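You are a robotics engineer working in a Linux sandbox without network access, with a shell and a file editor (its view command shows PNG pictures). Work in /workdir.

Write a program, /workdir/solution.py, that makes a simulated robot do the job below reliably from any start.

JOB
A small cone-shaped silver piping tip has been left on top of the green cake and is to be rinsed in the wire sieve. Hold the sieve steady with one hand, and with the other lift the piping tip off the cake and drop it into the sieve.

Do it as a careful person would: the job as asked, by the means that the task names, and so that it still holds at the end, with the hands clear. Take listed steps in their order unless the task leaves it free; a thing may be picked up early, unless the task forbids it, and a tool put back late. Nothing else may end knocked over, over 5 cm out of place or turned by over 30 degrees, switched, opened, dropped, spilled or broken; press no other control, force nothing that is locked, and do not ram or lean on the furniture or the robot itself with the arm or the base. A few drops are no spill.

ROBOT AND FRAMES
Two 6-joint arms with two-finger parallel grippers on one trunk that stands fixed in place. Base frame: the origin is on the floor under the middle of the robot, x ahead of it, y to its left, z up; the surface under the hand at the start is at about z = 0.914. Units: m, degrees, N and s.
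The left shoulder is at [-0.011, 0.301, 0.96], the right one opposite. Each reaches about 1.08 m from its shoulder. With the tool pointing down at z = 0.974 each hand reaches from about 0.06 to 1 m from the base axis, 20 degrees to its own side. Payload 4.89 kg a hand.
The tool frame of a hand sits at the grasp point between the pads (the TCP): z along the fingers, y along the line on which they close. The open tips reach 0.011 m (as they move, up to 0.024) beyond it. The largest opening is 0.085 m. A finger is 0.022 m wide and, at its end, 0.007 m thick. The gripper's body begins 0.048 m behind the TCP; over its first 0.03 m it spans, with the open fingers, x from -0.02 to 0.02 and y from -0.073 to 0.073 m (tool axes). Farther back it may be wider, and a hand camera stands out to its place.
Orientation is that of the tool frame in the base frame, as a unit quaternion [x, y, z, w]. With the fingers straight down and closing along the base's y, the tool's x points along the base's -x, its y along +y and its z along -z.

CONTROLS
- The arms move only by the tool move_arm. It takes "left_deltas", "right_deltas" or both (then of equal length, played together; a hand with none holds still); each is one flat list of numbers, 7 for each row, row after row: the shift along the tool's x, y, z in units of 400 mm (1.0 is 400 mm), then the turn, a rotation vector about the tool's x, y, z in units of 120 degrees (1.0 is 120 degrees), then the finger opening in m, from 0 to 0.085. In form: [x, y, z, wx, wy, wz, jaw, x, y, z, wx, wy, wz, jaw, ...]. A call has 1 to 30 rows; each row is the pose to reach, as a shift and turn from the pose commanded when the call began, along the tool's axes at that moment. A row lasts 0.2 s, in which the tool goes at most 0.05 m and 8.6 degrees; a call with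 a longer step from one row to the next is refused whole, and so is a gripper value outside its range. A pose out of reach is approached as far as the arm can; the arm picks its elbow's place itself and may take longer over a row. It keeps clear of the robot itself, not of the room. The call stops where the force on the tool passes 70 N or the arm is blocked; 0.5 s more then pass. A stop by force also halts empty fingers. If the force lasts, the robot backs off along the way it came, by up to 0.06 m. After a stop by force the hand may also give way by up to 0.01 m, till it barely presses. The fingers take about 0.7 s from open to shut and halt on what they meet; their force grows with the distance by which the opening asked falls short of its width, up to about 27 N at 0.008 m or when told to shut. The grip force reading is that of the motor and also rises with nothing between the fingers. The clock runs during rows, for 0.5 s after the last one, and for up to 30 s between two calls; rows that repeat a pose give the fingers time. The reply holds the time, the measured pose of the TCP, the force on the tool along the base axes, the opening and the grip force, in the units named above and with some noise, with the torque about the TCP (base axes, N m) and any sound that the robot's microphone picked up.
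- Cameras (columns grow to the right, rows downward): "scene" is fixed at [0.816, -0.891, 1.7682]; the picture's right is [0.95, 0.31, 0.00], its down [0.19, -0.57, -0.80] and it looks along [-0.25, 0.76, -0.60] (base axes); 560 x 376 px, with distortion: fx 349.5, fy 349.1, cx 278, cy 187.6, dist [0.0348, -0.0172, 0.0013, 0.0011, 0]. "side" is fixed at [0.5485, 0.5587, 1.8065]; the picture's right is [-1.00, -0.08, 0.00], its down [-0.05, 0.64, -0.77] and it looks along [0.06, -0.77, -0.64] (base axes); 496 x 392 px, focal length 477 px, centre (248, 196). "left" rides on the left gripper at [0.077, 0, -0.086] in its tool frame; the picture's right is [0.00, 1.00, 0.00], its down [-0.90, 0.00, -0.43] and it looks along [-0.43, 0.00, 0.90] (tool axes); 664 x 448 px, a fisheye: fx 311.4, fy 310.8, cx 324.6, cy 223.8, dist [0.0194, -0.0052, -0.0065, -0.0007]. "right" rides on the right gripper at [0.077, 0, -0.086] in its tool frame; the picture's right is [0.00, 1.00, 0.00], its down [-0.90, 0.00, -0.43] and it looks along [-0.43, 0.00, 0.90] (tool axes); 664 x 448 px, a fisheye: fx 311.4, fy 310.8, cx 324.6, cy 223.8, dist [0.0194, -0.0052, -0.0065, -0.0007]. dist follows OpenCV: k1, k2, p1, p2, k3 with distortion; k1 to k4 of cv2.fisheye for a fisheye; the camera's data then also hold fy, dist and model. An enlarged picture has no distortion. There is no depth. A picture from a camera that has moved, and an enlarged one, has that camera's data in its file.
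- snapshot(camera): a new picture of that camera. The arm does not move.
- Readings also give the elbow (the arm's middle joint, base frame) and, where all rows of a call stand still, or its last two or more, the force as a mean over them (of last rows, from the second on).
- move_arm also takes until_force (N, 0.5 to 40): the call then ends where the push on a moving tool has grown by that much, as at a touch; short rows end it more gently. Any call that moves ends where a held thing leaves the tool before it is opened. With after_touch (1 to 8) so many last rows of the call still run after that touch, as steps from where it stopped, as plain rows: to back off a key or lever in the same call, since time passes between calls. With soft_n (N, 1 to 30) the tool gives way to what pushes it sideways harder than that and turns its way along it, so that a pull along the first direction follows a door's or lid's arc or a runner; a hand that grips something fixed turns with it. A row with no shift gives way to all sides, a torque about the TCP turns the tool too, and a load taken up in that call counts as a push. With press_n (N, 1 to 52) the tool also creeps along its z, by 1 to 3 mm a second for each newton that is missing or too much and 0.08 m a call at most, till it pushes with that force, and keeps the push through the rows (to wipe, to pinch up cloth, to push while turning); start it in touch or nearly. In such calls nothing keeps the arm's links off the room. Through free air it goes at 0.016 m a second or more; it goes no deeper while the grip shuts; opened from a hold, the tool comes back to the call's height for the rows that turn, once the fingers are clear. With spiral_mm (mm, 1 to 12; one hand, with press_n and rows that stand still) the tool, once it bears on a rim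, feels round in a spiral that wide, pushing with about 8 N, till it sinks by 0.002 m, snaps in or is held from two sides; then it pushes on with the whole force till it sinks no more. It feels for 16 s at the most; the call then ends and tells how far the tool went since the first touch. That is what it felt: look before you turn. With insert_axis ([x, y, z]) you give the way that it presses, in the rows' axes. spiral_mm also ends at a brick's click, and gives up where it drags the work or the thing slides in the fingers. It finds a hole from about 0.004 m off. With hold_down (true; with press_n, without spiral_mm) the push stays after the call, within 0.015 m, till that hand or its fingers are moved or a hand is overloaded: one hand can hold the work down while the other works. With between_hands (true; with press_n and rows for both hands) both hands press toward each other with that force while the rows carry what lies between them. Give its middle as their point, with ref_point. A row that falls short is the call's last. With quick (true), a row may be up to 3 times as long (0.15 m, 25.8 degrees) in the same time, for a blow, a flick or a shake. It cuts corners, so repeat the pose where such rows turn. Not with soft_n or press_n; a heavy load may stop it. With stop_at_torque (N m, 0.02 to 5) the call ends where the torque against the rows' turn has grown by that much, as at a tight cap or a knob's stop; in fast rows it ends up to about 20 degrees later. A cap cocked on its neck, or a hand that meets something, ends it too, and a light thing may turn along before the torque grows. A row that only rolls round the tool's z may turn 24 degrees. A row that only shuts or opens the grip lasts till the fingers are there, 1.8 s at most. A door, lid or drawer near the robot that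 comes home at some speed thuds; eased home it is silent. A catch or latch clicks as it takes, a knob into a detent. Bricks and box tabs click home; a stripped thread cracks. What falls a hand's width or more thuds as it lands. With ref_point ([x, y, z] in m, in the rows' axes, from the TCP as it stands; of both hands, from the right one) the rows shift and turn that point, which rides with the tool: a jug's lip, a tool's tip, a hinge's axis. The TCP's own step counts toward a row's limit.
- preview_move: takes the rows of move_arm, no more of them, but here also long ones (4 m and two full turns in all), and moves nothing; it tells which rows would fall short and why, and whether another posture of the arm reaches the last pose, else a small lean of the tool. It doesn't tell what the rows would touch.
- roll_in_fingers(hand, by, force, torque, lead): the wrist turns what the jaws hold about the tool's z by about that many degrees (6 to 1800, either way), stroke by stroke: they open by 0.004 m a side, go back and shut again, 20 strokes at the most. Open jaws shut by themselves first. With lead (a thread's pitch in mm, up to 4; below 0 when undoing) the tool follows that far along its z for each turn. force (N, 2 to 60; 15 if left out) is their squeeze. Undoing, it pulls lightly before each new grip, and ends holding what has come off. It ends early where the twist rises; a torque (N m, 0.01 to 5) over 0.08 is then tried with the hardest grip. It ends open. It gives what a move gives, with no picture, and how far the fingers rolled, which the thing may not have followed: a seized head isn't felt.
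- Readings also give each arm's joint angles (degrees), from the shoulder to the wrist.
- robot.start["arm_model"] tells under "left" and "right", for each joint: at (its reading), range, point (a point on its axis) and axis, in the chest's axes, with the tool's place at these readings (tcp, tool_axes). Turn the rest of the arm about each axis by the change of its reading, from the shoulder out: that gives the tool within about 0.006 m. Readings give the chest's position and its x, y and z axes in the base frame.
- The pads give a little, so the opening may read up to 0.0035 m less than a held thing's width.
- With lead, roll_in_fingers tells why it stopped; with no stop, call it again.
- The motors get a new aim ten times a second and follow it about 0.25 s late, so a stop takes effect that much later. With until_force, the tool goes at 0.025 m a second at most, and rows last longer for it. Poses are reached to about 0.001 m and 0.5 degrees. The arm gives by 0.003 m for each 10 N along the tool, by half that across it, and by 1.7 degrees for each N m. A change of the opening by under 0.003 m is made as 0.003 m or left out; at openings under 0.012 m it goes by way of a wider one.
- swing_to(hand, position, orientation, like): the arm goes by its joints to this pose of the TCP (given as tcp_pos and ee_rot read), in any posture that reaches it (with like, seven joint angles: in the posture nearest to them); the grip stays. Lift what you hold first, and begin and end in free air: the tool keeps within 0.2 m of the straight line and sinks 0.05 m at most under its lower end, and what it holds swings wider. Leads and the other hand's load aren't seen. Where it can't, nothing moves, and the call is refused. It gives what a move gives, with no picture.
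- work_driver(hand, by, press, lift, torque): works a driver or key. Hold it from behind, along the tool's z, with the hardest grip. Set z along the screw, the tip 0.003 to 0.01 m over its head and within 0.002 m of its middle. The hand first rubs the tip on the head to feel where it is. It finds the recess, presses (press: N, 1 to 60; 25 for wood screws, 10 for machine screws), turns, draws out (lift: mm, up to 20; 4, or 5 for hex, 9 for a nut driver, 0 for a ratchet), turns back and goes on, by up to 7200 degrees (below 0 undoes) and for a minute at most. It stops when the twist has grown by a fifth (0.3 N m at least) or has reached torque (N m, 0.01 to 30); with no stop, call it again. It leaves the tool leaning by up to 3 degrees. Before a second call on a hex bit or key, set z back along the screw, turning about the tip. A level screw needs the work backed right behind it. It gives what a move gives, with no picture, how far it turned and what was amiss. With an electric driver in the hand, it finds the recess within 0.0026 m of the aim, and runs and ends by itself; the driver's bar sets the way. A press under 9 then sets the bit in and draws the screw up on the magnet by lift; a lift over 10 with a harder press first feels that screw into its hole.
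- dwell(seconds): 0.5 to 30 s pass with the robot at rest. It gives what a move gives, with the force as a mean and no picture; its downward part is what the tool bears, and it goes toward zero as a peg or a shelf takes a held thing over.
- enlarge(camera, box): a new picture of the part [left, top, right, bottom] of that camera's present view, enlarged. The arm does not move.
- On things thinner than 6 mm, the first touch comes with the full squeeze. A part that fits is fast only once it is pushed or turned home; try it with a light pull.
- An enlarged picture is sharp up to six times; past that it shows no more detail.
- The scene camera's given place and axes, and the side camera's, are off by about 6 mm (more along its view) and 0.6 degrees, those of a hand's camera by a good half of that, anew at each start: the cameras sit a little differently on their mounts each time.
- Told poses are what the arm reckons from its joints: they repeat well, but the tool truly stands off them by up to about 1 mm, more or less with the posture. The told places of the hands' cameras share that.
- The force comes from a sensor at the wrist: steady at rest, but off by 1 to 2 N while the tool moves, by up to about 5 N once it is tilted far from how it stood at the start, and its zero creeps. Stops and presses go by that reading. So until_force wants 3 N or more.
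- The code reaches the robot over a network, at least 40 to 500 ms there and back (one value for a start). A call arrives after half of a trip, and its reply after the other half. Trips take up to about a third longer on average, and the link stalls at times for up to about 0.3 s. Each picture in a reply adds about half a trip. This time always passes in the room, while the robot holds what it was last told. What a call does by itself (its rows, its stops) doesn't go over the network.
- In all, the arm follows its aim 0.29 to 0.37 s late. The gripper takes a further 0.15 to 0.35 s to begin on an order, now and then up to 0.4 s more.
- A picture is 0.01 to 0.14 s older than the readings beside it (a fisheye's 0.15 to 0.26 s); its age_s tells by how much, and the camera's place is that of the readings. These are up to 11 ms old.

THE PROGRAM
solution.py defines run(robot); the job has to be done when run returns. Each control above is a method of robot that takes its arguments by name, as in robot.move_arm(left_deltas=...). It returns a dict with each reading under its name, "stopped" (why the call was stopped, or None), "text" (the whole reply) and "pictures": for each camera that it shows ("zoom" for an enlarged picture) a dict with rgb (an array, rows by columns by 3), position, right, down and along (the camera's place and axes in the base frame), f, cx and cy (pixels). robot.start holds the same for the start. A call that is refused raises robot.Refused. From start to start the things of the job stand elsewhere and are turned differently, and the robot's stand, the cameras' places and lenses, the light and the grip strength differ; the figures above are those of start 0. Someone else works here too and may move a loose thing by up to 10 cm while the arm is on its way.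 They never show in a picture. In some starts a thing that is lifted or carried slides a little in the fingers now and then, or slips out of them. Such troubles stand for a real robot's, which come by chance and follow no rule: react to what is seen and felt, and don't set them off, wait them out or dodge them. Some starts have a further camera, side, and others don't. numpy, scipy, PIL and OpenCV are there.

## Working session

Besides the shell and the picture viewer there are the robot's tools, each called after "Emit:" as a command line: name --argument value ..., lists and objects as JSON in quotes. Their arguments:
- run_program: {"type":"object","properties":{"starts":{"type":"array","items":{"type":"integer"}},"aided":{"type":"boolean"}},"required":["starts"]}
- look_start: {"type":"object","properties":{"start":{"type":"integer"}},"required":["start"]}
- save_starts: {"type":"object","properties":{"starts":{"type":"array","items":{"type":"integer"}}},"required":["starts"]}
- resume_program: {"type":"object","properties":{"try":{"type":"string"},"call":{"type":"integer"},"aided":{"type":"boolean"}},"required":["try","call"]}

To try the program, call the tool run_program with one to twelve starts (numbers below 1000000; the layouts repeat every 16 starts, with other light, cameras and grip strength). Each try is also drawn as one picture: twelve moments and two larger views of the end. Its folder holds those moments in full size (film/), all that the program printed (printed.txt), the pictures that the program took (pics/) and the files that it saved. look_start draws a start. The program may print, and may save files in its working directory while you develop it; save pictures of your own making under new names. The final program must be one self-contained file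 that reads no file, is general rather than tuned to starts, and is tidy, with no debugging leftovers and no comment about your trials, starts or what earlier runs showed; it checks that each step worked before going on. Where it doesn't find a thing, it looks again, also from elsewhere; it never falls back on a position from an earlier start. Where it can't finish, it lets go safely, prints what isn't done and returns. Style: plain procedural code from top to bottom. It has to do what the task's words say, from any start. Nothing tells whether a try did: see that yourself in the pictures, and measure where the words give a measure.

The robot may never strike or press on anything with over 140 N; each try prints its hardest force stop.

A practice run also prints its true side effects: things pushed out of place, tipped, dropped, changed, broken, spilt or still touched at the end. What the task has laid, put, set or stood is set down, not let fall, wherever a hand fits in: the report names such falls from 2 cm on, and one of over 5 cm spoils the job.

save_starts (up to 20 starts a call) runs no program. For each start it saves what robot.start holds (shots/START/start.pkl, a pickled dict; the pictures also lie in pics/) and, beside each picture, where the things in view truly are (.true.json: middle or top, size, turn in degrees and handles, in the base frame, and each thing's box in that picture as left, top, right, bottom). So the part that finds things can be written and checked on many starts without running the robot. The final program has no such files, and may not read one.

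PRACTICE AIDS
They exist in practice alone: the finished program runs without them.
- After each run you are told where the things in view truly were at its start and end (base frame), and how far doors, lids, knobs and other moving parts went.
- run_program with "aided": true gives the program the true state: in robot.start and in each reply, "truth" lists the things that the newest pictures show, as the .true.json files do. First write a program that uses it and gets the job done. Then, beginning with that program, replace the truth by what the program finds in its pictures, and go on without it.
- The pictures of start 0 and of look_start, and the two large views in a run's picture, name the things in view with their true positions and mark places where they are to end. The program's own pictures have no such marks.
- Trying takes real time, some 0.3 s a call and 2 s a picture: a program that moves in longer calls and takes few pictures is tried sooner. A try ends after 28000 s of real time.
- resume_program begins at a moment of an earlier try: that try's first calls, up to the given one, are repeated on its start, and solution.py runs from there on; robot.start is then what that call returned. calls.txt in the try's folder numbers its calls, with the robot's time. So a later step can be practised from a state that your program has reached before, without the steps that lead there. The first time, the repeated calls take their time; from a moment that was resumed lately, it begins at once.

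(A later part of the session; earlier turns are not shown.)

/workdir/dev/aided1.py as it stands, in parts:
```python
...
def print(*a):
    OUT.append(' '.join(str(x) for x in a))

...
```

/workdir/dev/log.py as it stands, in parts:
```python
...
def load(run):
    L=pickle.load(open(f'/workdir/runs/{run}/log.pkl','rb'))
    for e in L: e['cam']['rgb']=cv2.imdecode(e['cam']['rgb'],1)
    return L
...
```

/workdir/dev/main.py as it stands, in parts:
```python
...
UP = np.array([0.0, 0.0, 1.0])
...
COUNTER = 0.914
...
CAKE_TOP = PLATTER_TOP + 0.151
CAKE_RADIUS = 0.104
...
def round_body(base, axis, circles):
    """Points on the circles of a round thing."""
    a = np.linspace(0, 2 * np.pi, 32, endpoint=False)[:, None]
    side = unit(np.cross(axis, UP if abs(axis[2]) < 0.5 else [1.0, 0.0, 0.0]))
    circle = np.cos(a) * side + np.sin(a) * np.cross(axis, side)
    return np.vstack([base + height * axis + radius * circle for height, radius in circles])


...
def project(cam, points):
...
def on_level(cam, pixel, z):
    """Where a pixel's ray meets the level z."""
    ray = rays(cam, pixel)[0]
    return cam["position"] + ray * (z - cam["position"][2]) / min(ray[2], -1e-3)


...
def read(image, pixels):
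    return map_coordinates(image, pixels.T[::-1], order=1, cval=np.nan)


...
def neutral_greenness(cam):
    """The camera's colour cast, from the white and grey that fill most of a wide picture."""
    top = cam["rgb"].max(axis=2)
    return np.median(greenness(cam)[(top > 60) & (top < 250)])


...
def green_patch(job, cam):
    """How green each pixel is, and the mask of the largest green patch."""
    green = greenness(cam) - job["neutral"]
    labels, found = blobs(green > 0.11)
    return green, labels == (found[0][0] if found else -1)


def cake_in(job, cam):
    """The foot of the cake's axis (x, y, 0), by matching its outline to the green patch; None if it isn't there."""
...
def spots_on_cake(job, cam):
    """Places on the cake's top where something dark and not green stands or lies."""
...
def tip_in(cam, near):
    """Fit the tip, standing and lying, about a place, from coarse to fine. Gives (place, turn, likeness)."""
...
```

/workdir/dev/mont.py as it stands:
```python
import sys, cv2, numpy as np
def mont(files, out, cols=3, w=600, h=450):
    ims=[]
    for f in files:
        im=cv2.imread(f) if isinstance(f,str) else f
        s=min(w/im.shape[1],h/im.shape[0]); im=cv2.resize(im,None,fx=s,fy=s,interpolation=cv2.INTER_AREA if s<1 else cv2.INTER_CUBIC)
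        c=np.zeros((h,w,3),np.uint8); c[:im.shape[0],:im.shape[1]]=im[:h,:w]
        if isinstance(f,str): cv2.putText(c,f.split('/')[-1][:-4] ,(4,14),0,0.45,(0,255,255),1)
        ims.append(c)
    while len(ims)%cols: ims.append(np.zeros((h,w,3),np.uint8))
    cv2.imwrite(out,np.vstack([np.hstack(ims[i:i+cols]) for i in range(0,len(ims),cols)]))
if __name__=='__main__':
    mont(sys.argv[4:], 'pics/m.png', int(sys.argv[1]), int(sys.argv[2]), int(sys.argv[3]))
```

```bash
cd /workdir; sed -n 420,968p dev/main.py
```

```text
    maps = {reach: [cv2.GaussianBlur(image, (0, 0), max(0.7, 0.55 * reach * scale)) for image in fine]
            for reach in (0.002, 0.001, 0.0005)}

    def score(tries):
        places = near + np.clip(tries[:, :3], [-1, -1, -0.003], [1, 1, 0.003]) @ axes
        return np.array([tip_likeness(cam, maps[reach], reach, place, turn if lying else None)
                         for place, turn in zip(places, tries[:, 3])])

    fits = []
    for lying in (False, True):
        reach = 0.002
        tries = grid(np.arange(-0.036, 0.037, 0.004), np.arange(-0.03, 0.031, 0.003), [0.0],
                     np.arange(-180, 180, 20) if lying else [0])
        values = score(tries)
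        for _ in range(3):
            best = tries[np.argmax(values)]
            values[np.all(np.abs(tries - best) < [0.009, 0.004, 1, 30], axis=1)] = -1
            for reach in maps:
                best, value = climb(score, best, reach * np.array([1, 0.5, 0, 3000] if lying else [1, 0.5, 0.4, 0]), 1)
            fits.append((near + best[:2] @ axes[:2], best[3] if lying else None, value))
        if max(fit[2] for fit in fits) > GOOD_LIKENESS:
            break
    note('tip', *max(fits, key=lambda fit: fit[2]))
    return max(fits, key=lambda fit: fit[2])


# ---------------------------------------------------------------- the arms and the room they need

def tool_frame(reading, hand):
    return np.array(reading[hand + "_tcp_pos"]), Rotation.from_quat(reading[hand + "_ee_rot"]).as_matrix()


def tool_axes(pose):
    pitch = np.radians(pose[4])
    z = np.cos(pitch) * heading(pose[3]) - np.sin(pitch) * UP
    y = heading(pose[3] + 90)
    return np.column_stack([np.cross(y, z), y, z])


def hand_pose(job, hand):
    tcp, axes = tool_frame(job["reading"], hand)
    turn = np.degrees(np.arctan2(-axes[0, 1], axes[1, 1]))
    return np.r_[tcp, turn, np.degrees(np.arctan2(-axes[2, 2], axes[:, 2] @ heading(turn)))]


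def shifted(pose, shift):
    return pose + np.r_[shift, 0, 0]


def arm_balls(hand, pose, jaw):
    """Balls (middles, radii) that cover the hand, the wrist and the forearm; None where the pose is out of reach."""
    side = 1 if hand == "left" else -1
    axes = tool_axes(pose)
    shoulder = np.array([0.06, 0.42 * side, 0.96])
    wrist = pose[:3] - WRIST * axes[:, 2]
    out = wrist - shoulder
    if np.hypot(*out[:2]) < 0.18:
        return None
    plane = np.degrees(np.arctan2(out[1], out[0]) + side * np.arcsin(0.134 / np.hypot(*out[:2])))
    inward = heading(plane - 90 * side)
    link = side * unit(np.cross(inward, axes[:, 2]))
    knuckle = wrist - 0.1 * link
    forearm_end = knuckle - 0.127 * inward
    span = forearm_end - shoulder
    length = np.linalg.norm(span)
    if not 0.14 < length < 0.805 or abs(pose[3] - plane) > 150:
        return None
    lift = np.arctan2(span[2], span @ heading(plane)) + np.arccos((0.027 + length ** 2) / (0.85 * length))
    elbow = shoulder + 0.425 * (np.cos(lift) * heading(plane) + np.sin(lift) * UP)
    balls = [(0.078, 0, -0.098, 0.024), (-0.04, 0, -0.1, 0.03), (0, 0, -0.075, 0.035)]
    balls += [(0, 0, z, 0.047) for z in (-0.125, -0.16, -0.195, -0.23, -0.265)]
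    for y in (-1, 1):
        pad = y * (jaw / 2 + 0.004)
        balls += [(0.006, pad, 0.019, 0.005), (-0.006, pad, 0.019, 0.005), (0, pad, 0.003, 0.011),
                  (0, pad + y * 0.008, -0.022, 0.017), (0, y * (0.03 + jaw / 4), -0.055, 0.026)]
    balls = np.array(balls)
    arm = [knuckle, knuckle - 0.02 * link, wrist - 0.05 * link, knuckle - 0.064 * inward, forearm_end - 0.015 * inward,
           *np.linspace(forearm_end, elbow, 8)]
    return np.vstack([pose[:3] + balls[:, :3] @ axes.T, arm]), np.r_[balls[:, 3], np.full(len(arm), 0.052)]


def outside(excess):
    """Distance from a box or cylinder, given by how far a point exceeds each of its bounds; below 0 inside."""
    return np.linalg.norm(np.maximum(excess, 0), axis=1) + np.minimum(excess.max(axis=1), 0)


def obstacles(job, hand):
    """Balls that cover the sieve and the other arm."""
    sieve = job["sieve"]
    middle, ahead, aside = on_sieve(sieve, np.array([[0, 0], [1, 0], [0, 1]]))[0]
    bowl = round_body(middle, np.cross(ahead - middle, aside - middle), BOWL)
    middles = np.vstack([bowl] + [on_sieve(sieve, points[::3])[0] for points, _ in sieve_wires()[1:]])
    radii = np.full(len(middles), 0.005)
    other = "left" if hand == "right" else "right"
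    arm = arm_balls(other, hand_pose(job, other), job["reading"][other + "_grip_width"])
    return (middles, radii) if arm is None else (np.vstack([middles, arm[0]]), np.r_[radii, arm[1] + 0.008])


def clearance(job, hand, poses, jaw):
    """The least room that the arm has on straight ways through these poses; -1 if one is out of reach."""
    things, sizes = obstacles(job, hand)
    samples = [poses[0]]
    for a, b in zip(poses, poses[1:]):
        samples += list(np.linspace(a, b, 2 + int(np.linalg.norm((b - a) / [0.02, 0.02, 0.02, 6, 6])))[1:])
    least = np.inf
    for pose in samples:
        arm = arm_balls(hand, pose, jaw)
        if arm is None:
            return -1.0
        middles, radii = arm
        gaps = [middles[:, 2] - COUNTER, (np.linalg.norm(middles[:, None] - things, axis=2) - sizes).min(axis=1)]
        at = middles - job["cake"]
        for radius, low, high in CAKE_STAND:
            gaps.append(outside(np.column_stack([np.hypot(*at[:, :2].T) - radius, low - at[:, 2], at[:, 2] - high])))
        gaps += [outside(np.maximum(low - at, at - high)) for low, high in CUPBOARD]
        least = min(least, (np.min(gaps, axis=0) - radii).min())
    return least


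def move(robot, job, hand, goal, jaw, step=0.04, **stops):
    """Go straight to a pose. True if the hand got there."""
    start = hand_pose(job, hand)
    tcp, axes = tool_frame(job["reading"], hand)
    count = int(max(np.linalg.norm((goal - start)[:3]) / step, np.linalg.norm((goal - start)[3:]) / 7)) + 1
    if count > 28:
        return (move(robot, job, hand, (start + goal) / 2, jaw, step, **stops)
                and move(robot, job, hand, goal, jaw, step, **stops))
    rows = []
    for pose in [*np.linspace(start, goal, count + 1)[1:], goal, goal]:
        turn = Rotation.from_matrix(axes.T @ tool_axes(pose)).as_rotvec(degrees=True)
        rows += [*(axes.T @ (pose[:3] - tcp) / 0.4), *(turn / 120), jaw]
    job["reading"] = robot.move_arm(**{hand + "_deltas": [float(v) for v in rows]}, **stops)
    miss = np.abs(hand_pose(job, hand) - goal)
    return not job["reading"]["stopped"] and miss[:3].max() < 0.004 and miss[3:].max() < 3


def set_jaws(robot, job, hand, jaw):
    """Work the fingers with the hand at rest, and give their opening afterwards."""
    job["reading"] = robot.move_arm(**{hand + "_deltas": [0.0, 0.0, 0.0, 0.0, 0.0, 0.0, jaw] * 3})
    return job["reading"][hand + "_grip_width"]


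def travel(robot, job, hand, goal, jaw):
    """Go to a pose by a clear way: straight, or else up and back from the cake first. True if the hand got there."""
    start = hand_pose(job, hand)
    width = max(jaw, job["reading"][hand + "_grip_width"])
    ways = [[goal]]
    for height in (1.12, 1.25, 1.33):
        high = [np.r_[min(p[0], job["cake"][0] - 0.22), p[1], max(p[2], height), p[3:]] for p in (start, goal)]
        ways += [[high[0], goal], [high[1], goal], [*high, goal]]
    enough = min(0.02, clearance(job, hand, [start], width) - 0.002, clearance(job, hand, [goal], width) - 0.002)
    rooms = [min(enough, clearance(job, hand, [start, *way], width)) for way in ways]
    note('travel', hand, goal, enough, np.argmax(rooms), max(rooms))
    if max(rooms) < max(-0.02, min(enough, 0.0)):
        return False
    return all(move(robot, job, hand, pose, jaw) for pose in ways[int(np.argmax(rooms))])


def first_clear(job, hand, poses):
    """The first of these poses at which the open hand has room, or else the one with most."""
    return poses[int(np.argmax([min(0.025, clearance(job, hand, [pose], OPEN)) for pose in poses]))]


# ---------------------------------------------------------------- looking about

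def need(success, trouble):
    if not success:
        raise RuntimeError(trouble)


def find_cake(robot, job):
    """Tilt the left hand about its wrist, and look about for the green cake."""
    start = hand_pose(job, "left")
    wrist = start[:3] - WRIST * tool_axes(start)[:, 2]
    for turn, pitch in ((0, 65), (0, 52), (-30, 58), (30, 58)):
        move(robot, job, "left", np.r_[wrist + WRIST * tool_axes([0, 0, 0, turn, pitch])[:, 2], turn, pitch], OPEN)
        job["cake"] = cake_in(job, picture(robot, job, "left"))
        if job["cake"] is not None:
            return
    need(False, "the green cake was not found")


def find_sieve(robot, job):
    """Look down from both hands, and then from a little to their sides, for the sieve."""
    for hand, aside in (("right", 0.0), ("left", 0.0), ("right", -0.15), ("left", 0.2)):
        pose = job["start"][hand] + [0, aside, -0.05 * bool(aside), 0, 0]
        if np.abs(hand_pose(job, hand) - pose).max() > 0.5 or aside:
            move(robot, job, hand, pose, OPEN)
        job["sieve"] = sieve_in(picture(robot, job, hand))
        if job["sieve"] is not None:
            return
    need(False, "the sieve was not found")


def over_sieve(job):
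    """A pose from which the left hand's camera looks down on the whole sieve, on the side away from the right hand."""
    sieve = job["sieve"]
    away = sieve_grip(sieve)[0][3]
    poses = []
    for aside in (0.06, 0.12, 0.18):
        for pitch in (90, 78, 66):
            axes = tool_axes([0, 0, 0, away - 90, pitch])
            aim = np.r_[sieve[:2], RIM_Z] + aside * heading(away)
            poses.append(np.r_[aim - 0.185 * axes[:, 2] - 0.005 * axes[:, 0], away - 90, pitch])
    return first_clear(job, "left", poses)


def before_cake(job):
    """A pose from which the left hand's camera sees the cake's top, its platter and the counter in front."""
    poses = [np.r_[job["cake"] + [-0.3, 0, z], 0, pitch] for z, pitch in ((1.37, 68), (1.33, 60))]
    return first_clear(job, "left", poses)


def look_at_sieve(robot, job, held=False):
    """Measure the sieve anew from above. Gives how far its rim lies from where it was thought to be."""
    view = over_sieve(job)
    if np.linalg.norm((hand_pose(job, "left") - view)[:3]) > 0.03:
        need(travel(robot, job, "left", view, OPEN), "the left hand could not get over the sieve")
    wide = picture(robot, job, "left")
    corners = on_sieve(job["sieve"], np.array([[-0.12, 0.1], [-0.12, -0.1], [0.25, 0.05], [0.25, -0.05]]))
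    sieve = sieve_in(close_up(robot, job, wide, corners), job["sieve"], held)
    if sieve is None:
        sieve = sieve_in(wide, job["sieve"], held)
    if sieve is None and held:
        return np.inf
    if sieve is None:
        move(robot, job, "left", shifted(hand_pose(job, "left"), [-0.03, 0.08, 0.1]), OPEN)
        sieve = sieve_in(picture(robot, job, "left"), job["sieve"])
    need(sieve is not None, "the sieve was lost from sight")
    was, job["sieve"] = job["sieve"], sieve
    return sieve_shift(was, sieve)


def bowl_picture(robot, job, wide):
    return close_up(robot, job, wide, round_body(bowl_bottom(job["sieve"]), UP, [(0.0, 0.07), (0.04, 0.07)]))


def note_surroundings(robot, job):
    """Keep pictures of the empty bowl and of the counter, to tell later where the tip has come to lie."""
    wide = picture(robot, job, "left")
    job["empty bowl"] = bowl_picture(robot, job, wide)
    job["views"] = [(hand_pose(job, "left"), {"left": wide})]
    need(travel(robot, job, "left", before_cake(job), OPEN), "the left hand could not get before the cake")
    pictures = {name: picture(robot, job, name) for name in robot.start["pictures"] if name != "right"}
    job["views"].append((hand_pose(job, "left"), pictures))
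    cake = cake_in(job, pictures["left"])
    if cake is not None:
        job["cake"] = cake


def tip_is_in_sieve(robot, job):
    """Compare the bowl's bottom with how it looked when empty."""
    need(travel(robot, job, "left", job["views"][0][0], OPEN), "the left hand could not get over the sieve")
    now = bowl_picture(robot, job, picture(robot, job, "left"))
    bottom = bowl_bottom(job["sieve"]) + 0.015 * UP
    scale = pixels_per_m(now, bottom)
    area = sum(area for middle, area in new_dark_spots(job["empty bowl"], now, 0.002 * scale)
               if np.linalg.norm(on_level(now, middle, bottom[2]) - bottom) < 0.055)
    note('bowl', area / scale ** 2 * 1e6)
    return area / scale ** 2 > 150e-6


def tip_near(robot, job, wide, places, least=LEAST_LIKENESS):
    """Look closely at each of these places. Gives (place, turn) of the best match with the tip, or None.

    Steel shows less against the counter than against the cake, so a weaker match will do there.
    """
    best, most = None, 0.0
    for near in places:
        cam = close_up(robot, job, wide, round_body(near, UP, [(0.0, 0.055), (0.045, 0.045)]))
        place, turn, likeness = tip_in(cam, near)
        if likeness > max(most, least if is_on_cake(near) else 0.8 * least):
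            best, most = (place, turn), likeness
        if likeness > GOOD_LIKENESS:
            break
    return best


def tip_on_cake(robot, job):
    """Look for the tip on the cake's top from where the left hand stands."""
    wide = picture(robot, job, "left")
    return tip_near(robot, job, wide, spots_on_cake(job, wide))


def find_tip_on_cake(robot, job):
    """Look at the cake's top from afar, then from nearer and from the sides."""
    nearer = [np.r_[job["cake"] - 0.17 * heading(turn) + 1.32 * UP, turn, 50] for turn in (0, -35, 20)]
    for view in [job["views"][1][0], *nearer]:
        if travel(robot, job, "left", view, OPEN):
            tip = tip_on_cake(robot, job)
            if tip is not None:
                return tip
    return None


def find_fallen_tip(robot, job):
    """Find what has changed on the platter and the counter, and look at it from close by."""
    spots = []
    for view, pictures in job["views"]:
        if not travel(robot, job, "left", view, OPEN):
            continue
        for name, before in pictures.items():
            now = picture(robot, job, name)
            for middle, area in new_dark_spots(before, now, 0.8):
                place = place_seen(job, now, middle)
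                size = area / pixels_per_m(now, place) ** 2
                note('spot', name, place, size * 1e6)
                if not is_on_cake(place) and 40e-6 < size < 2500e-6 and 0.2 < place[0] < job["cake"][0] + 0.25:
                    spots.append((min(size, 500e-6) * (2 if name == "left" else 1), place))
        tip = tip_on_cake(robot, job) if view is job["views"][1][0] else None
        if tip is not None:
            return tip
    for _, place in sorted(spots, key=lambda spot: -spot[0])[:5]:
        view = view_of(job, place)
        if travel(robot, job, "left", view, OPEN):
            tip = tip_near(robot, job, picture(robot, job, "left"), [place])
            if tip is not None:
                return tip
    return find_tip_on_cake(robot, job)


def view_of(job, place):
    """A pose from which the left hand looks at a place from close by, and as steeply as there is room for."""
    x, y, _ = job["cake"] - place
    turns = [0, -40, 40, -80]
    if np.hypot(x, y) <= 0.25:
        turns = np.clip(np.degrees(np.arctan2(y, x)) + np.array([0, -35, 35]), -100, 60)
    poses = [np.r_[place - 0.16 * tool_axes([0, 0, 0, turn, pitch])[:, 2], turn, pitch]
             for pitch in (90, 75, 60, 48) for turn in turns]
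    return first_clear(job, "left", poses)


# ---------------------------------------------------------------- the steps of the job

def sieve_grip(sieve, pitch=None):
    """The right hand's pose at the end of the sieve that faces it, the pose before that, and that end's width."""
    along, width = max(SIEVE_GRIPS, key=lambda grip: np.sign(grip[0]) * heading(sieve[2]) @ heading(-110.0))
    turn = wrapped(sieve[2] + 180 * (along > 0))
    point = on_sieve(sieve, np.array([[along, 0.0]]))[0, 0]
    grip = np.r_[point, turn, pitch or np.interp(point[0], (0.33, 0.4), (62, 45))]  # steeper close to the trunk
    grip = shifted(grip, -0.011 * tool_axes(grip)[:, 2])
    return grip, shifted(grip, 0.08 * UP - 0.05 * heading(turn)), width


def close_in_on_sieve(robot, job):
    """Bring the open right hand down to its grip in short moves. False as soon as the sieve is seen elsewhere."""
    for share in (0.65, 0.3, 0.0):
        if look_at_sieve(robot, job) > 0.015:
            return False
        grip, ready, _ = sieve_grip(job["sieve"])
        if not move(robot, job, "right", grip + share * (ready - grip), 0.07, 0.01, until_force=6):
            return False
    return look_at_sieve(robot, job) < 0.01


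def hold_sieve(robot, job):
    """Take the sieve by its handle or by its hook, while the left hand's camera watches that it is still there."""
    for _ in range(5):
        job["way out"] = sieve_grip(job["sieve"])[1]
        need(travel(robot, job, "right", job["way out"], 0.07), "the right hand could not get to the sieve")
        if close_in_on_sieve(robot, job):
            job["held width"] = sieve_grip(job["sieve"])[2]
            set_jaws(robot, job, "right", 0.0)
            if sieve_is_held(job) and look_at_sieve(robot, job, held=True) < 0.015:
                return
        let_go_of_sieve(robot, job)
        look_at_sieve(robot, job)
    need(False, "the sieve could not be taken hold of")


def sieve_is_held(job):
    return abs(job["reading"]["right_grip_width"] - job["held width"]) < 0.006


def let_go_of_sieve(robot, job):
    if "way out" in job:
        set_jaws(robot, job, "right", 0.07)
        move(robot, job, "right", job.pop("way out"), 0.07, 0.025)


def put_sieve_back(robot, job, home):
    """Slide the held sieve back to the pose in which it was first seen, and take hold of it afresh."""
    need(travel(robot, job, "left", shifted(hand_pose(job, "left"), [0.0, 0.1, 0.0]), OPEN),
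         "the left hand could not make way for the right")
    hand = hand_pose(job, "right")
    righting = (home[3] - job["sieve"][3]) * heading(hand[3]) @ heading(job["sieve"][2])
    move(robot, job, "right", sieve_grip(home, hand[4] + righting)[0], 0.0, 0.01, until_force=10)
    job["way out"] = shifted(hand_pose(job, "right"), 0.08 * UP - 0.05 * heading(hand[3]))
    let_go_of_sieve(robot, job)
    job["sieve"] = home
    look_at_sieve(robot, job)
    hold_sieve(robot, job)


def tip_grip(job, tip):
    """How to take the tip: the poses before the grip, at it, lifted and away, and the opening; None without room."""
    place, lie = tip
    if lie is None:
        turns = [(turn, 0.055, abs(turn) / 90) for turn in range(-100, 61, 20)]
    else:
        sides = [(0, 0.05, 0), (90, 0.065, 2), (180, 0.05, 0), (270, 0.065, 2)]  # across it, or else by its ends
        turns = [(wrapped(lie + side + skew), jaw, cost + abs(skew) / 20)
                 for side, jaw, cost in sides for skew in (0, -15, 15)]
    easiest = 45 if is_on_cake(place) else 85
    pitches = [(85, 0.004), (70, 0.004), (57, 0.004), (45, 0.004), (39, 0.007)]
    if lie is None:
        pitches.append((33, 0.021))  # flat enough to reach far in under the cupboard, and high enough for the camera
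    under_cupboard = max(0.0, place[0] - job["cake"][0] - 0.02) * is_on_cake(place)
    plans = []
    for turn, jaw, cost in turns:
        for pitch, height in pitches:
            axes = tool_axes([0, 0, 0, turn, pitch])
            corner = 0.024 * axes[:, 2] + 0.011 * axes[:, 0]
            lead = max(0.0, corner @ heading(turn) - (0.007 if lie is None else 0.0))
            grip = np.r_[place - lead * heading(turn) + (height - corner[2]) * UP, turn, pitch]
            ready = shifted(grip, -0.075 * axes[:, 2] - under_cupboard * heading(turn))
            lifted = shifted(grip, max(0.011, 0.02 - under_cupboard / 5) * UP - 0.012 * heading(turn))
            effort = cost + abs(pitch - easiest) / 45 + 40 * height + abs(turn + 20) / 400
            plans.append((effort, ready, grip, lifted, jaw))
    for _, ready, grip, lifted, jaw in sorted(plans, key=lambda plan: plan[0]):
        away = off_cake(job, lifted) if is_on_cake(place) else ready
        if (clearance(job, "left", [ready, grip], jaw) > 0.003 and clearance(job, "left", [ready], OPEN) > 0.008
                and clearance(job, "left", [grip, lifted, away], 0.025) > 0.003):
            note('grip', grip, jaw)
            return ready, grip, lifted, away, jaw
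    return None


def tip_is_held(job):
    return 0.008 < job["reading"]["left_grip_width"] < 0.047 and job["reading"]["left_grasp_force"] > 3


def line_up_with_tip(robot, job, tip):
    """Go before the tip and look again, till it is where the hand expects it. Gives (tip, plan), or None."""
    plan = tip_grip(job, tip)
    for _ in range(4):
        need(plan is not None, "there is no room to grip the piping tip where it lies")
        ready = plan[0]
        need(travel(robot, job, "left", ready, OPEN), "the left hand could not get to the piping tip")
        wide = picture(robot, job, "left")
        tip = tip_near(robot, job, wide, [tip[0]] + (spots_on_cake(job, wide) if is_on_cake(tip[0]) else []))
        if tip is None:
            return None
        plan = tip_grip(job, tip)
        if plan is not None and np.all(np.abs(plan[0] - ready) < [0.012, 0.008, 0.016, 21, 7]):
            return tip, plan
    return None


def tip_is_still_at(robot, job, place):
    tip = tip_near(robot, job, picture(robot, job, "left"), [place], least=0.3)
    return tip is not None and np.linalg.norm(tip[0] - place) < 0.02


def pick_tip(robot, job, tip):
    """Close in on the tip, grip it and lift it. True if it is in the fingers then."""
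    lined_up = line_up_with_tip(robot, job, tip)
    if lined_up is None:
        return False
    (place, _), (ready, grip, lifted, away, jaw) = lined_up
    set_jaws(robot, job, "left", jaw)
    if (move(robot, job, "left", grip + 0.6 * (ready - grip), jaw, 0.025) and tip_is_still_at(robot, job, place)
            and move(robot, job, "left", grip, jaw, 0.01, until_force=5)):
        set_jaws(robot, job, "left", 0.0)
        if tip_is_held(job) and move(robot, job, "left", lifted, 0.0, 0.01):
            move(robot, job, "left", away, 0.0)
            return tip_is_held(job)
    set_jaws(robot, job, "left", jaw)
    move(robot, job, "left", ready, jaw, 0.025)
    return False


def off_cake(job, pose):
    """The pose drawn back, at the same height, till the fingers are clear of the cake."""
    while np.linalg.norm((pose[:3] - job["cake"])[:2]) < CAKE_RADIUS + 0.06:
        pose = shifted(pose, -0.01 * heading(pose[3]))
    return pose


def drop_in_sieve(robot, job):
    """Carry the tip over the bowl, lower it to just above the mesh and let it drop."""
    away = sieve_grip(job["sieve"])[0][3]
    lows = [np.r_[bowl_bottom(job["sieve"]) + height * UP, away - 180 + turn, pitch]
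            for height in (0.046, 0.06, 0.075, 0.1) for pitch in (78, 72, 88, 60) for turn in (25, 0, 50, -25, 75)]
    ways = [(low, np.r_[low[:2], RIM_Z + 0.078, low[3:]]) for low in lows]
    low, above = max(ways, key=lambda way: min(0.008, clearance(job, "left", way, 0.04)))
    note('drop', low, clearance(job, "left", [low, above], 0.04))
    arrived = travel(robot, job, "left", above, 0.0)
    if not tip_is_held(job):
        return
    need(arrived, "the piping tip could not be carried to the sieve")
    need(sieve_is_held(job), "the sieve has come out of the right hand")
    if move(robot, job, "left", shifted(low, 0.025 * UP), 0.0, 0.025):
        move(robot, job, "left", low, 0.0, 0.01, until_force=5)
    opening = min(OPEN, job["reading"]["left_grip_width"] + 0.022)
    set_jaws(robot, job, "left", opening)
    need(move(robot, job, "left", above, opening, 0.025), "the left hand could not get out of the sieve")


def set_tip_down(robot, job):
    """Lower the held tip till it touches what is under it, let go and draw back."""
    pose = hand_pose(job, "left")
    move(robot, job, "left", np.r_[pose[:2], COUNTER + 0.03, pose[3:]], 0.0, 0.02, until_force=4)
    set_jaws(robot, job, "left", 0.055)
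    move(robot, job, "left", pose, 0.055)


def bring_tip_to_sieve(robot, job):
    """Pick the tip up and drop it in; where it is missed or slips out, find it and try again."""
    tip = find_tip_on_cake(robot, job)
    for _ in range(6):
        need(tip is not None, "the piping tip was not found")
        if not sieve_is_held(job):
            let_go_of_sieve(robot, job)
            hold_sieve(robot, job)
            note_surroundings(robot, job)
        if pick_tip(robot, job, tip):
            drop_in_sieve(robot, job)
        job["reading"] = robot.dwell(seconds=1.5)
        if tip_is_in_sieve(robot, job):
            return
        tip = find_fallen_tip(robot, job)
    need(False, "the piping tip could not be brought to the sieve")


def run(robot):
    start = robot.start
    job = {"reading": start, "neutral": neutral_greenness(start["pictures"]["left"])}
    job["mount"] = {hand: mount_error(start["pictures"][hand], start, hand) for hand in ("left", "right")}
    job["start"] = {hand: hand_pose(job, hand) for hand in ("left", "right")}
    try:
        find_sieve(robot, job)
        home = job["sieve"]
        find_cake(robot, job)
        hold_sieve(robot, job)
        for _ in range(2):
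            if sieve_shift(home, job["sieve"]) > 0.035:
                put_sieve_back(robot, job, home)
        note_surroundings(robot, job)
        bring_tip_to_sieve(robot, job)
        let_go_of_sieve(robot, job)
        need(look_at_sieve(robot, job) < 0.03 and tip_is_in_sieve(robot, job), "the sieve moved as it was let go")
        travel(robot, job, "right", shifted(hand_pose(job, "right"), [0.0, -0.05, 0.1]), OPEN)
        print("Done: the piping tip lies in the sieve.")
    except (RuntimeError, robot.Refused) as trouble:
        print(f"Not done: the piping tip is not known to be in the sieve, because {trouble}.")
        if tip_is_held(job):
            set_tip_down(robot, job)
        let_go_of_sieve(robot, job)
```

View /workdir/runs/036_start137/film.png

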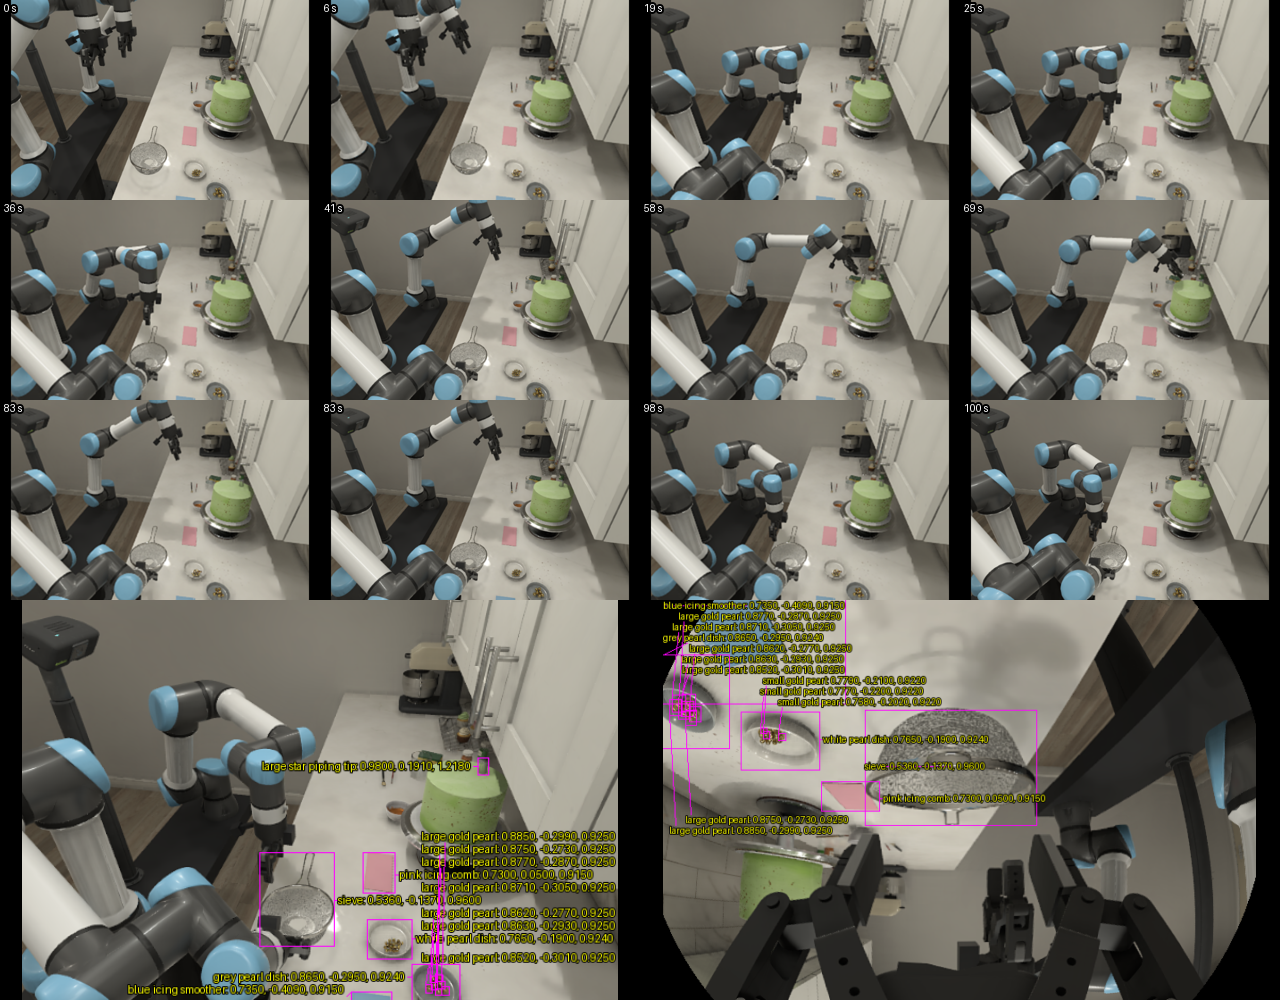

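```bash
cd /workdir; cat dev/log.py; python3 - <<'E'
import cv2, numpy as np, json
d='runs/036_start137/pics/'
names=['037_left','038_zoom','042_left','043_zoom','050_left','051_zoom','053_left','057_left','059_left','062_left','063_zoom','056_scene']
ims=[]
for n in names:
    im=cv2.imread(d+n+'.png'); im=cv2.resize(im,(500,340)); cv2.putText(im,n,(5,20),0,0.7,(0,0,255),2); ims.append(im)
    j=json.load(open(d+n+'.json')); print(n,np.round(j['position'],3),np.round(j['along'],2))
cv2.imwrite('pics/m.png',np.vstack([np.hstack(ims[i:i+3]) for i in range(0,12,3)]))
E
```

```text
import sys, pickle, cv2, numpy as np
sys.path.insert(0,'/workdir/dev')
from mont import mont
def load(run):
    L=pickle.load(open(f'/workdir/runs/{run}/log.pkl','rb'))
    for e in L: e['cam']['rgb']=cv2.imdecode(e['cam']['rgb'],1)
    return L
if __name__=='__main__':
    L=load(sys.argv[1]); tags=sys.argv[5:]; ims=[]
    for i,e in enumerate(L):
        if not tags or e['tag'] in tags or str(i) in tags:
            im=e['cam']['rgb'][:,:,::-1].copy(); cv2.putText(im,f"{i} {e['tag']}",(5,25),0,0.8,(0,255,255),2); ims.append(im)
    mont(ims,'/workdir/pics/m.png',int(sys.argv[2]),int(sys.argv[3]),int(sys.argv[4]))
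037_left [0.716 0.205 1.286] [ 0.94  0.   -0.33]
038_zoom [0.716 0.205 1.286] [ 0.94  0.   -0.33]
042_left [0.741 0.205 1.265] [ 0.94  0.   -0.33]
043_zoom [0.741 0.205 1.265] [ 0.94  0.   -0.33]
050_left [ 0.459 -0.14   1.262] [ 0.43  0.02 -0.9 ]
051_zoom [ 0.459 -0.14   1.263] [ 0.43  0.02 -0.9 ]
053_left [ 0.461 -0.142  1.264] [ 0.43  0.02 -0.9 ]
057_left [0.526 0.149 1.422] [ 0.74  0.   -0.68]
059_left [0.526 0.149 1.422] [ 0.74  0.   -0.68]
062_left [ 0.396 -0.145  1.162] [ 0.43 -0.   -0.9 ]
063_zoom [ 0.396 -0.145  1.162] [ 0.43 -0.   -0.9 ]
056_scene [ 0.713 -0.82   1.739] [-0.14  0.82 -0.55]
```

View /workdir/pics/m.png

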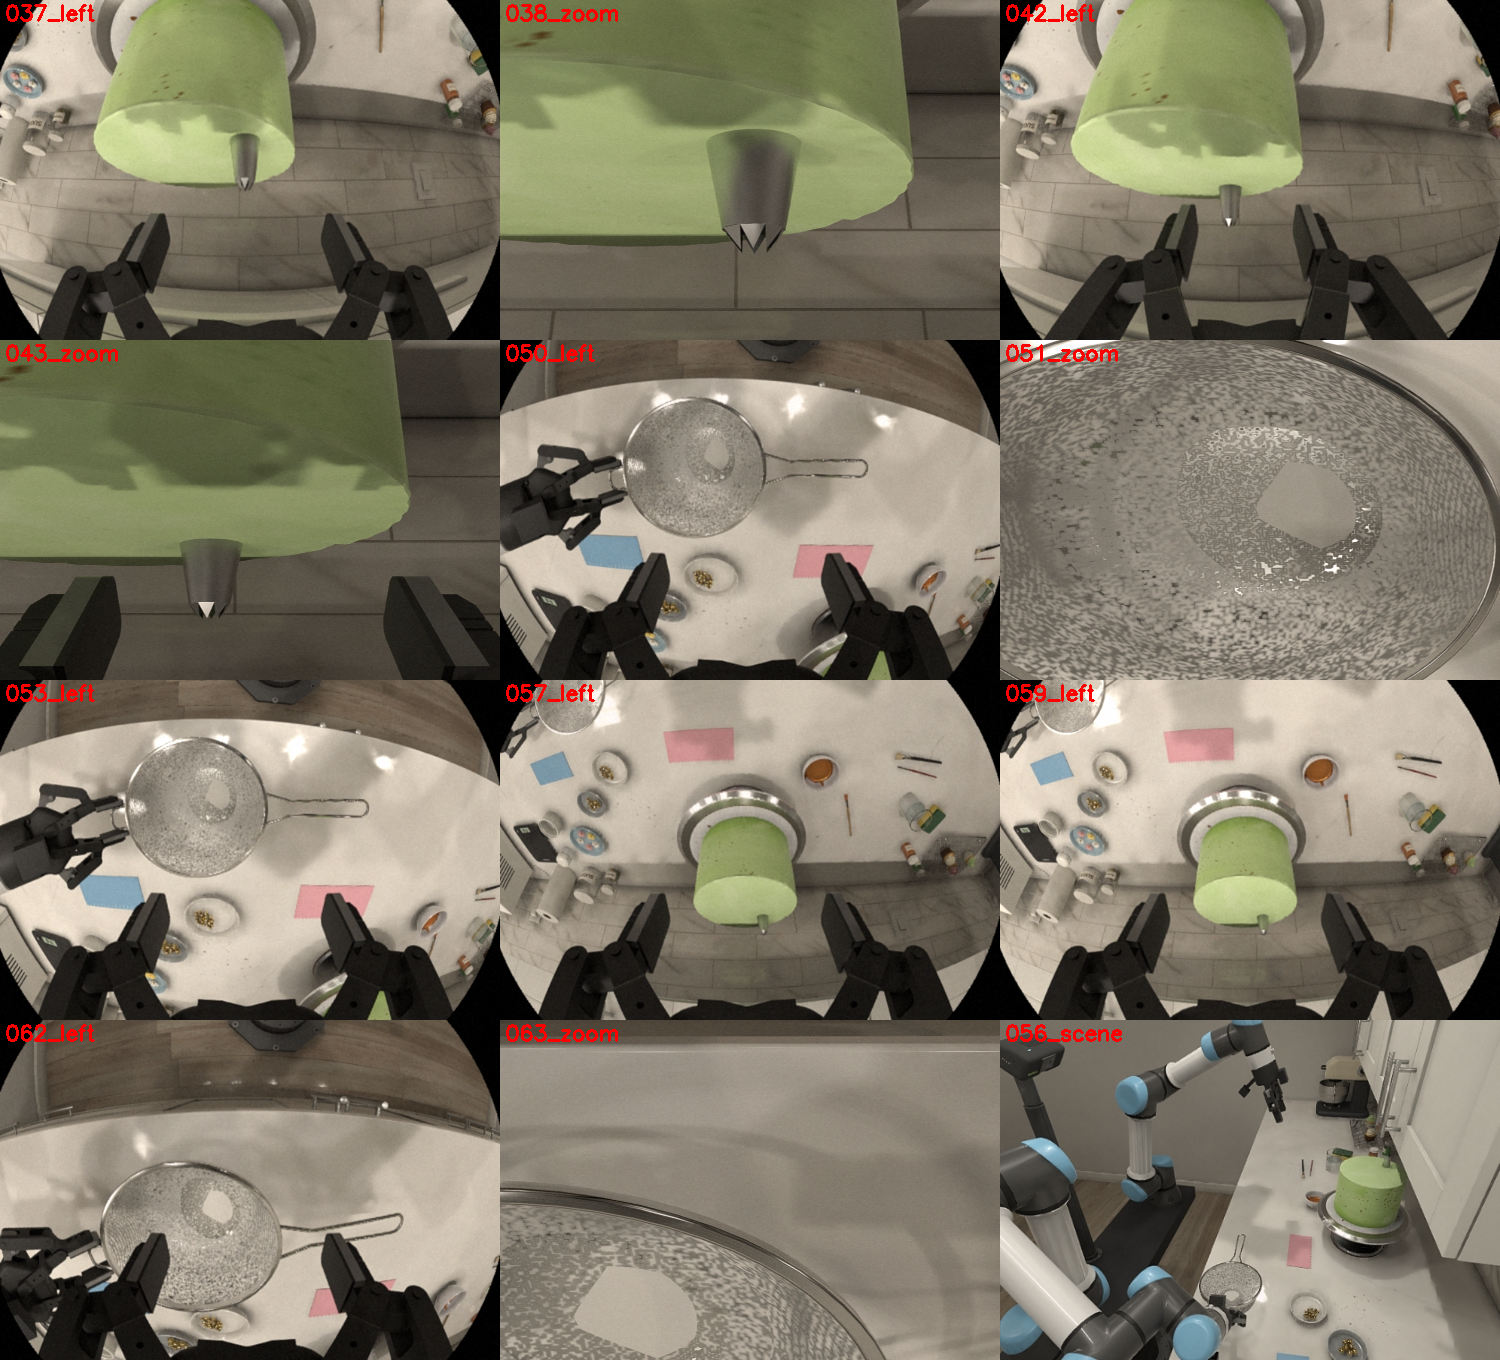

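```bash
cd /workdir; cat dev/harness.py; cat dev/t18.py; ls dev; cat > dev/t30.py <<'E'
import sys, json, cv2, numpy as np, time
src=open('/workdir/dev/main.py').read()
G={'note':lambda *a:print('   ',*a)}; exec(src,G); globals().update({k:v for k,v in G.items() if k!='__name__'})
d='/workdir/runs/036_start137/pics/'
def cam(n):
    j=json.load(open(d+n+'.json')); j['rgb']=cv2.imread(d+n+'.png')[:,:,::-1].copy(); j['position']=np.array(j['position']); return j
job={'neutral':neutral_greenness(cam('000_left'))}
job['cake']=cake_in(job,cam('030_left'))
print(job['cake'])
for n in ('030_left','042_left','059_left'):
    print(n,spots_on_cake(job,cam(n)))
c=cam('063_zoom'); near=on_level(c,[c['rgb'].shape[1]/2,c['rgb'].shape[0]/2],COUNTER+0.015)-0.015*UP
print(near, tip_in(c,near))
print(tip_in(cam('043_zoom'),np.array([0.98,0.191,CAKE_TOP])))
c=cam('059_left'); im=cv2.resize(c['rgb'][250:370,250:410,::-1],None,fx=6,fy=6,interpolation=cv2.INTER_CUBIC)
g,p=green_patch(job,c); im2=cv2.resize(np.clip(g[250:370,250:410]*600,0,255).astype(np.uint8),None,fx=6,fy=6,interpolation=cv2.INTER_NEAREST)
for u in project(c,round_body(job['cake'],UP,[(CAKE_TOP,CAKE_RADIUS-0.004)])): cv2.circle(im,(int((u[0]-250+.5)*6),int((u[1]-250+.5)*6)),2,(0,0,255),-1)
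cv2.imwrite('/workdir/pics/m.png',np.hstack([im,cv2.cvtColor(im2,cv2.COLOR_GRAY2BGR)]))
E
python3 dev/t30.py
```

```text
# ---- development harness
import pickle, time, traceback
OUT, LOG = [], []
def fmt(v):
    if isinstance(v, np.ndarray): return '['+' '.join(f'{x:.4g}' for x in np.round(v, 4).ravel())+']'
    if isinstance(v, (float, np.floating)): return f'{v:.4g}'
    return str(v)
def note(*a):
    OUT.append('  '+' '.join(fmt(v) for v in a))
class Spy:
    def __init__(s, r):
        s.r = r; s.start = r.start; s.Refused = r.Refused; s.last = r.start; s.slips = 0; s.carried = 0.0
        s.rng = np.random.default_rng(int(r.start['pictures']['scene']['rgb'].sum()) + SEED)
        s.at = s.rng.uniform(*SLIP) if SLIP else None
    def tru(s, o):
        return ' '.join(f"{t['name'][-3:]}{t['centre']}y{t['yaw']}t{t['tilt']}" for t in o.get('truth', []) if t['name'] in ('sieve', 'large star piping tip'))
    def pic(s, o, name, kind):
        c = dict(o['pictures'][name]); c['rgb'] = cv2.imencode('.png', c['rgb'])[1]
        LOG.append(dict(tag=kind+':'+'/'.join(f.name for f in traceback.extract_stack()[-6:-3]), cam=c, truth={t['name']: t for t in o.get('truth', [])}, read={k: v for k, v in s.last.items() if k not in ('pictures', 'truth', 'text')}))
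        OUT.append(f'  pic {len(LOG)-1} {LOG[-1]["tag"]} {s.tru(o)}')
        return o
    def snapshot(s, camera): return s.pic(s.r.snapshot(camera=camera), camera, camera)
    def enlarge(s, **k): return s.pic(s.r.enlarge(**k), 'zoom', 'zoom')
    def dwell(s, **k):
        s.last = s.r.dwell(**k); return s.last
    def move_arm(s, **k):
        h = 'left' if 'left_deltas' in k else 'right'
        rows = np.array(k[h+'_deltas']).reshape(-1, 7); cut = False
        if s.at is not None and h == 'left' and rows[0, 6] == 0 and 0.008 < s.last['left_grip_width'] < 0.047:
            d = s.carried + np.linalg.norm(rows[:, :3], axis=1)*0.4; s.carried = d[-1]
            if 'knock' in MODE:
                s.at = None
                a = s.rng.uniform(-1, 1); up = tool_frame(s.last, 'left')[1].T @ UP
                s.r.move_arm(left_deltas=[float(v) for t in np.linspace(0.1, 1, 10) for v in (*(up*0.012/0.4*min(1, 3*t)), 0, 0, t*0.5*np.sign(a), 0)])
                s.r.move_arm(left_deltas=[0., 0, 0, 0, 0, 0, 0.05]*3)
                s.r.move_arm(left_deltas=[0., 0, -0.1, 0, 0, 0, 0.05]*2)
                s.r.move_arm(left_deltas=[float(v) for t in np.linspace(0.1, 1, 10) for v in (0, 0, 0, 0, 0, -t*0.5*np.sign(a), 0.05)])
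                s.last = s.r.move_arm(left_deltas=[0., 0, 0, 0, 0, 0, 0]*3); s.last['stopped'] = 'forced'; OUT.append('FORCED SLIP knock')
                return s.last
            if d[-1] > s.at:
                i = int(np.argmax(d > s.at)); rows = rows[:i+2].copy(); rows[max(0, i-1):, 6] = 0.04; cut = True; s.at = None
                k['left_deltas'] = [float(v) for v in rows.ravel()]
        o = s.r.move_arm(**k)
        if cut:
            OUT.append(f'FORCED SLIP at {o["left_tcp_pos"]}')
            s.r.dwell(seconds=0.7)
            o = s.r.move_arm(left_deltas=[0., 0, -0.03, 0, 0, 0, 0.04]); o = s.r.move_arm(left_deltas=[0., 0, 0, 0, 0, 0, 0]); o['stopped'] = 'forced slip'
        s.last = o
        extra = [l for l in o['text'].split('\n') if not l.startswith(('left_', 'right_', 't:', 'chest', 'left joints', 'right joints'))]
        OUT.append(f"{o['t']} {h[0]} {traceback.extract_stack()[-3].name} {o[h+'_tcp_pos']} w{o[h+'_grip_width']} {extra or ''}")
        return o
_run = run
def run(robot):
    try:
        if 'tilt' in MODE:
            t = [t for t in robot.start['truth'] if t['name'] == 'sieve'][0]; h = 'left' if t['yaw'] > 0 else 'right'
            job = {'reading': robot.start}; p0 = hand_pose(job, h); at = np.array(t['centre'])*[1, 1, 0] + 0.15*heading(t['yaw'])
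            for z, st in ((1.05, 0.04), (0.947, 0.01), (1.05, 0.01)): move(robot, job, h, np.r_[at + z*UP + 0.006*heading(t['yaw']+90), 0, 90], 0.0, st)
            move(robot, job, h, p0, OPEN)
        if 'place' in MODE:
            T = {t['name']: t for t in robot.start['truth']}; t = T['sieve']; g = np.random.default_rng(int(1e4*t['centre'][0]) + SEED)
            tip = np.r_[T['large star piping tip']['centre'][:2], CAKE_TOP]
            job = {'reading': robot.start, 'mount': {}, 'neutral': neutral_greenness(robot.start['pictures']['left']), 'sieve': np.r_[(np.array(t['centre'])-0.062*heading(t['yaw']))[:2], t['yaw'], 6.3]}
            p0 = hand_pose(job, 'left'); find_cake(robot, job); job['cake'] = np.round((job['cake']-[.835, .103, 0])/.05)*.05+[.835, .103, 0]
            to = job['cake'] + g.uniform(0.07, 0.087)*heading(g.uniform(-45, 45)) + CAKE_TOP*UP
            r2, g2, l2, a2, _ = tip_grip(job, (to, None)); d = np.r_[tip-to, 0, 0]
            for p, j, st in ((r2+d, .055, .04), (g2+d, .055, .01), (g2+d, 0, .01), (g2+d, 0, .01), (l2+d, 0, .01), (l2, 0, .01), (shifted(g2, .001*UP), 0, .005), (g2, .055, .01), (g2, .055, .01), (r2, .055, .02), (shifted(a2, [-.1, 0, .05]), OPEN, .04), (p0, OPEN, .04)): move(robot, job, 'left', p, j, st)
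            OUT.append(f'FORCED SLIP placed {to-job["cake"]}')
        _run(Spy(robot))
    finally:
        pickle.dump(LOG, open('log.pkl', 'wb')); open('out.txt', 'w').write('\n'.join(OUT)+'\n')
if 'home' in MODE:
    _fs, _fc, _lg = find_sieve, find_cake, let_go_of_sieve
    def find_sieve(robot, job):
        _fs(robot, job); job['real'] = s = job['sieve']
        for _ in range(100):
            off = 0.1*heading(robot.rng.uniform(0, 360))[:2]
            if job['real'][0]-0.1 < s[0]+off[0] and 0.39 < s[0]+off[0] < 0.52 and abs(off[0]) > 0.04: break
        job['sieve'] = np.r_[s[:2]+off, s[2], 6.3]; print('from', s.round(3), 'home', job['sieve'].round(3))
    def find_cake(robot, job):
        job['sieve'] = job['real']; _fc(robot, job)
    def show(robot, tag):
        t = [t for t in robot.snapshot(camera='left')['truth'] if t['name'] == 'sieve'][0]
        print(tag, (np.array(t['centre'])-0.062*heading(t['yaw'])).round(3), t['yaw'], t['tilt'])
    def let_go_of_sieve(robot, job):
        if 'way out' in job: show(robot, 'held'); _lg(robot, job); robot.dwell(seconds=2.); show(robot, 'free')
    def note_surroundings(robot, job): raise RuntimeError('stop')
import sys,os,pickle,time
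os.environ['OMP_NUM_THREADS']='1'; os.environ['OPENBLAS_NUM_THREADS']='1'
sys.path.insert(0,'/workdir/dev')
import numpy as np, cv2
cv2.setNumThreads(1)
import main as M
from main import *
from multiprocessing import Pool
M.note=lambda *a: None
S=pickle.load(open('/workdir/dev/tipset.pkl','rb'))
def cases():
    out=[]; g=np.random.default_rng(1)
    for k,s in enumerate(S):
        c=s['cam']; h,w=cv2.imdecode(c['rgb'],1).shape[:2]; t=s['tip']
        if t is None: continue
        z=CAKE_TOP if t['centre'][2]>1.2 else COUNTER
        tr=np.r_[t['centre'][:2],z]
        px=project(c,round_body(tr,UP,[(0,0.015),(0.04,0.01)]))
        vis=px.min()>0 and px[:,0].max()<w and px[:,1].max()<h
        if vis and t['centre'][2]>0.9 and abs(t['centre'][2]-0.94)>0.008: out.append((k,'pos',tr+np.r_[g.uniform(-.012,.012,2),0],tr,t['tilt']>30))
        mid=on_level(c,[w/2,h/2],z+0.02)*[1,1,0]+z*UP
        if np.linalg.norm(mid-tr)>0.06 and np.linalg.norm(mid-c['position'])<0.5: out.append((k,'neg',mid,tr,False))
    return out
def fit(c,near): return M.tip_in(c,near)
def work(a):
    k,kind,near,tr,lying=a; c=dict(S[k]['cam']); c['rgb']=cv2.imdecode(c['rgb'],1)
    t0=time.process_time(); p,turn,q=fit(c,near)
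    return k,kind,lying,p-tr,turn,q,time.process_time()-t0
def report(R):
    pos=[r for r in R if r[1]=='pos']; neg=[r for r in R if r[1]=='neg' and np.linalg.norm(r[3])>0.025]
    for r in pos:
        if np.linalg.norm(r[3])>0.011 or (r[4] is not None)!=r[2] : print('BAD',r[0],S[r[0]]['run'],S[r[0]]['i'],r[2],np.round(r[3],4),r[4],round(r[5],3))
    for name,P in (('stand',[r for r in pos if not r[2]]),('lie',[r for r in pos if r[2]])):
        print(name,len(P),'low',[(r[0],round(r[5],2)) for r in sorted(P,key=lambda r:r[5])[:8]],'med',np.round(np.median([r[5] for r in P]),2),'err',np.round(np.mean([r[3] for r in P],0),4),np.round(np.std([r[3] for r in P],0),4))
    print('neg',len(neg),[(r[0],round(r[5],2),r[4] is not None) for r in sorted(neg,key=lambda r:-r[5])[:8]],'t',np.mean([r[6] for r in R]))
def go(sub=1):
    C=cases()
    C=[c for j,c in enumerate(C) if c[1]=='neg' or c[4] or c[3][0]>0.89 or j%sub==0]
    with Pool(2) as P: R=P.map(work,C,4)
    report(R)
if __name__=='__main__': go(4)
aided1.py
base.py
final_v1.py
final_v2.py
harness.py
kin.py
log.py
m1.py
m2.py
main.py
main_v015.py
mk.sh
mkset.py
mont.py
moved.py
pop.py
sum.py
sum1.py
t1.py
t10.py
t11.py
t12.py
t13.py
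t14.py
t15.py
t16.py
t17.py
t18.py
t19.py
t2.py
t20.py
t21.py
t22.py
t3.py
t4.py
t5.py
t6.py
t7.py
t8.py
t9.py
tipset.pkl
vis.py
    cake [0.93709643 0.15237527 0.        ] 0.98644584
[0.93709643 0.15237527 0.        ]
030_left [array([0.90284422, 0.20961445, 1.197     ])]
042_left [array([0.94795726, 0.19224325, 1.197     ])]
059_left []
    tip [ 0.50143872 -0.16229528  0.914     ] 66.0 0.34049094412353786
[ 0.4743185  -0.14447693  0.914     ] (array([ 0.50143872, -0.16229528,  0.914     ]), np.float64(66.0), np.float64(0.34049094412353786))
    tip [0.98297951 0.19056988 1.197     ] None 0.5707968404287854
(array([0.98297951, 0.19056988, 1.197     ]), None, np.float64(0.5707968404287854))
```

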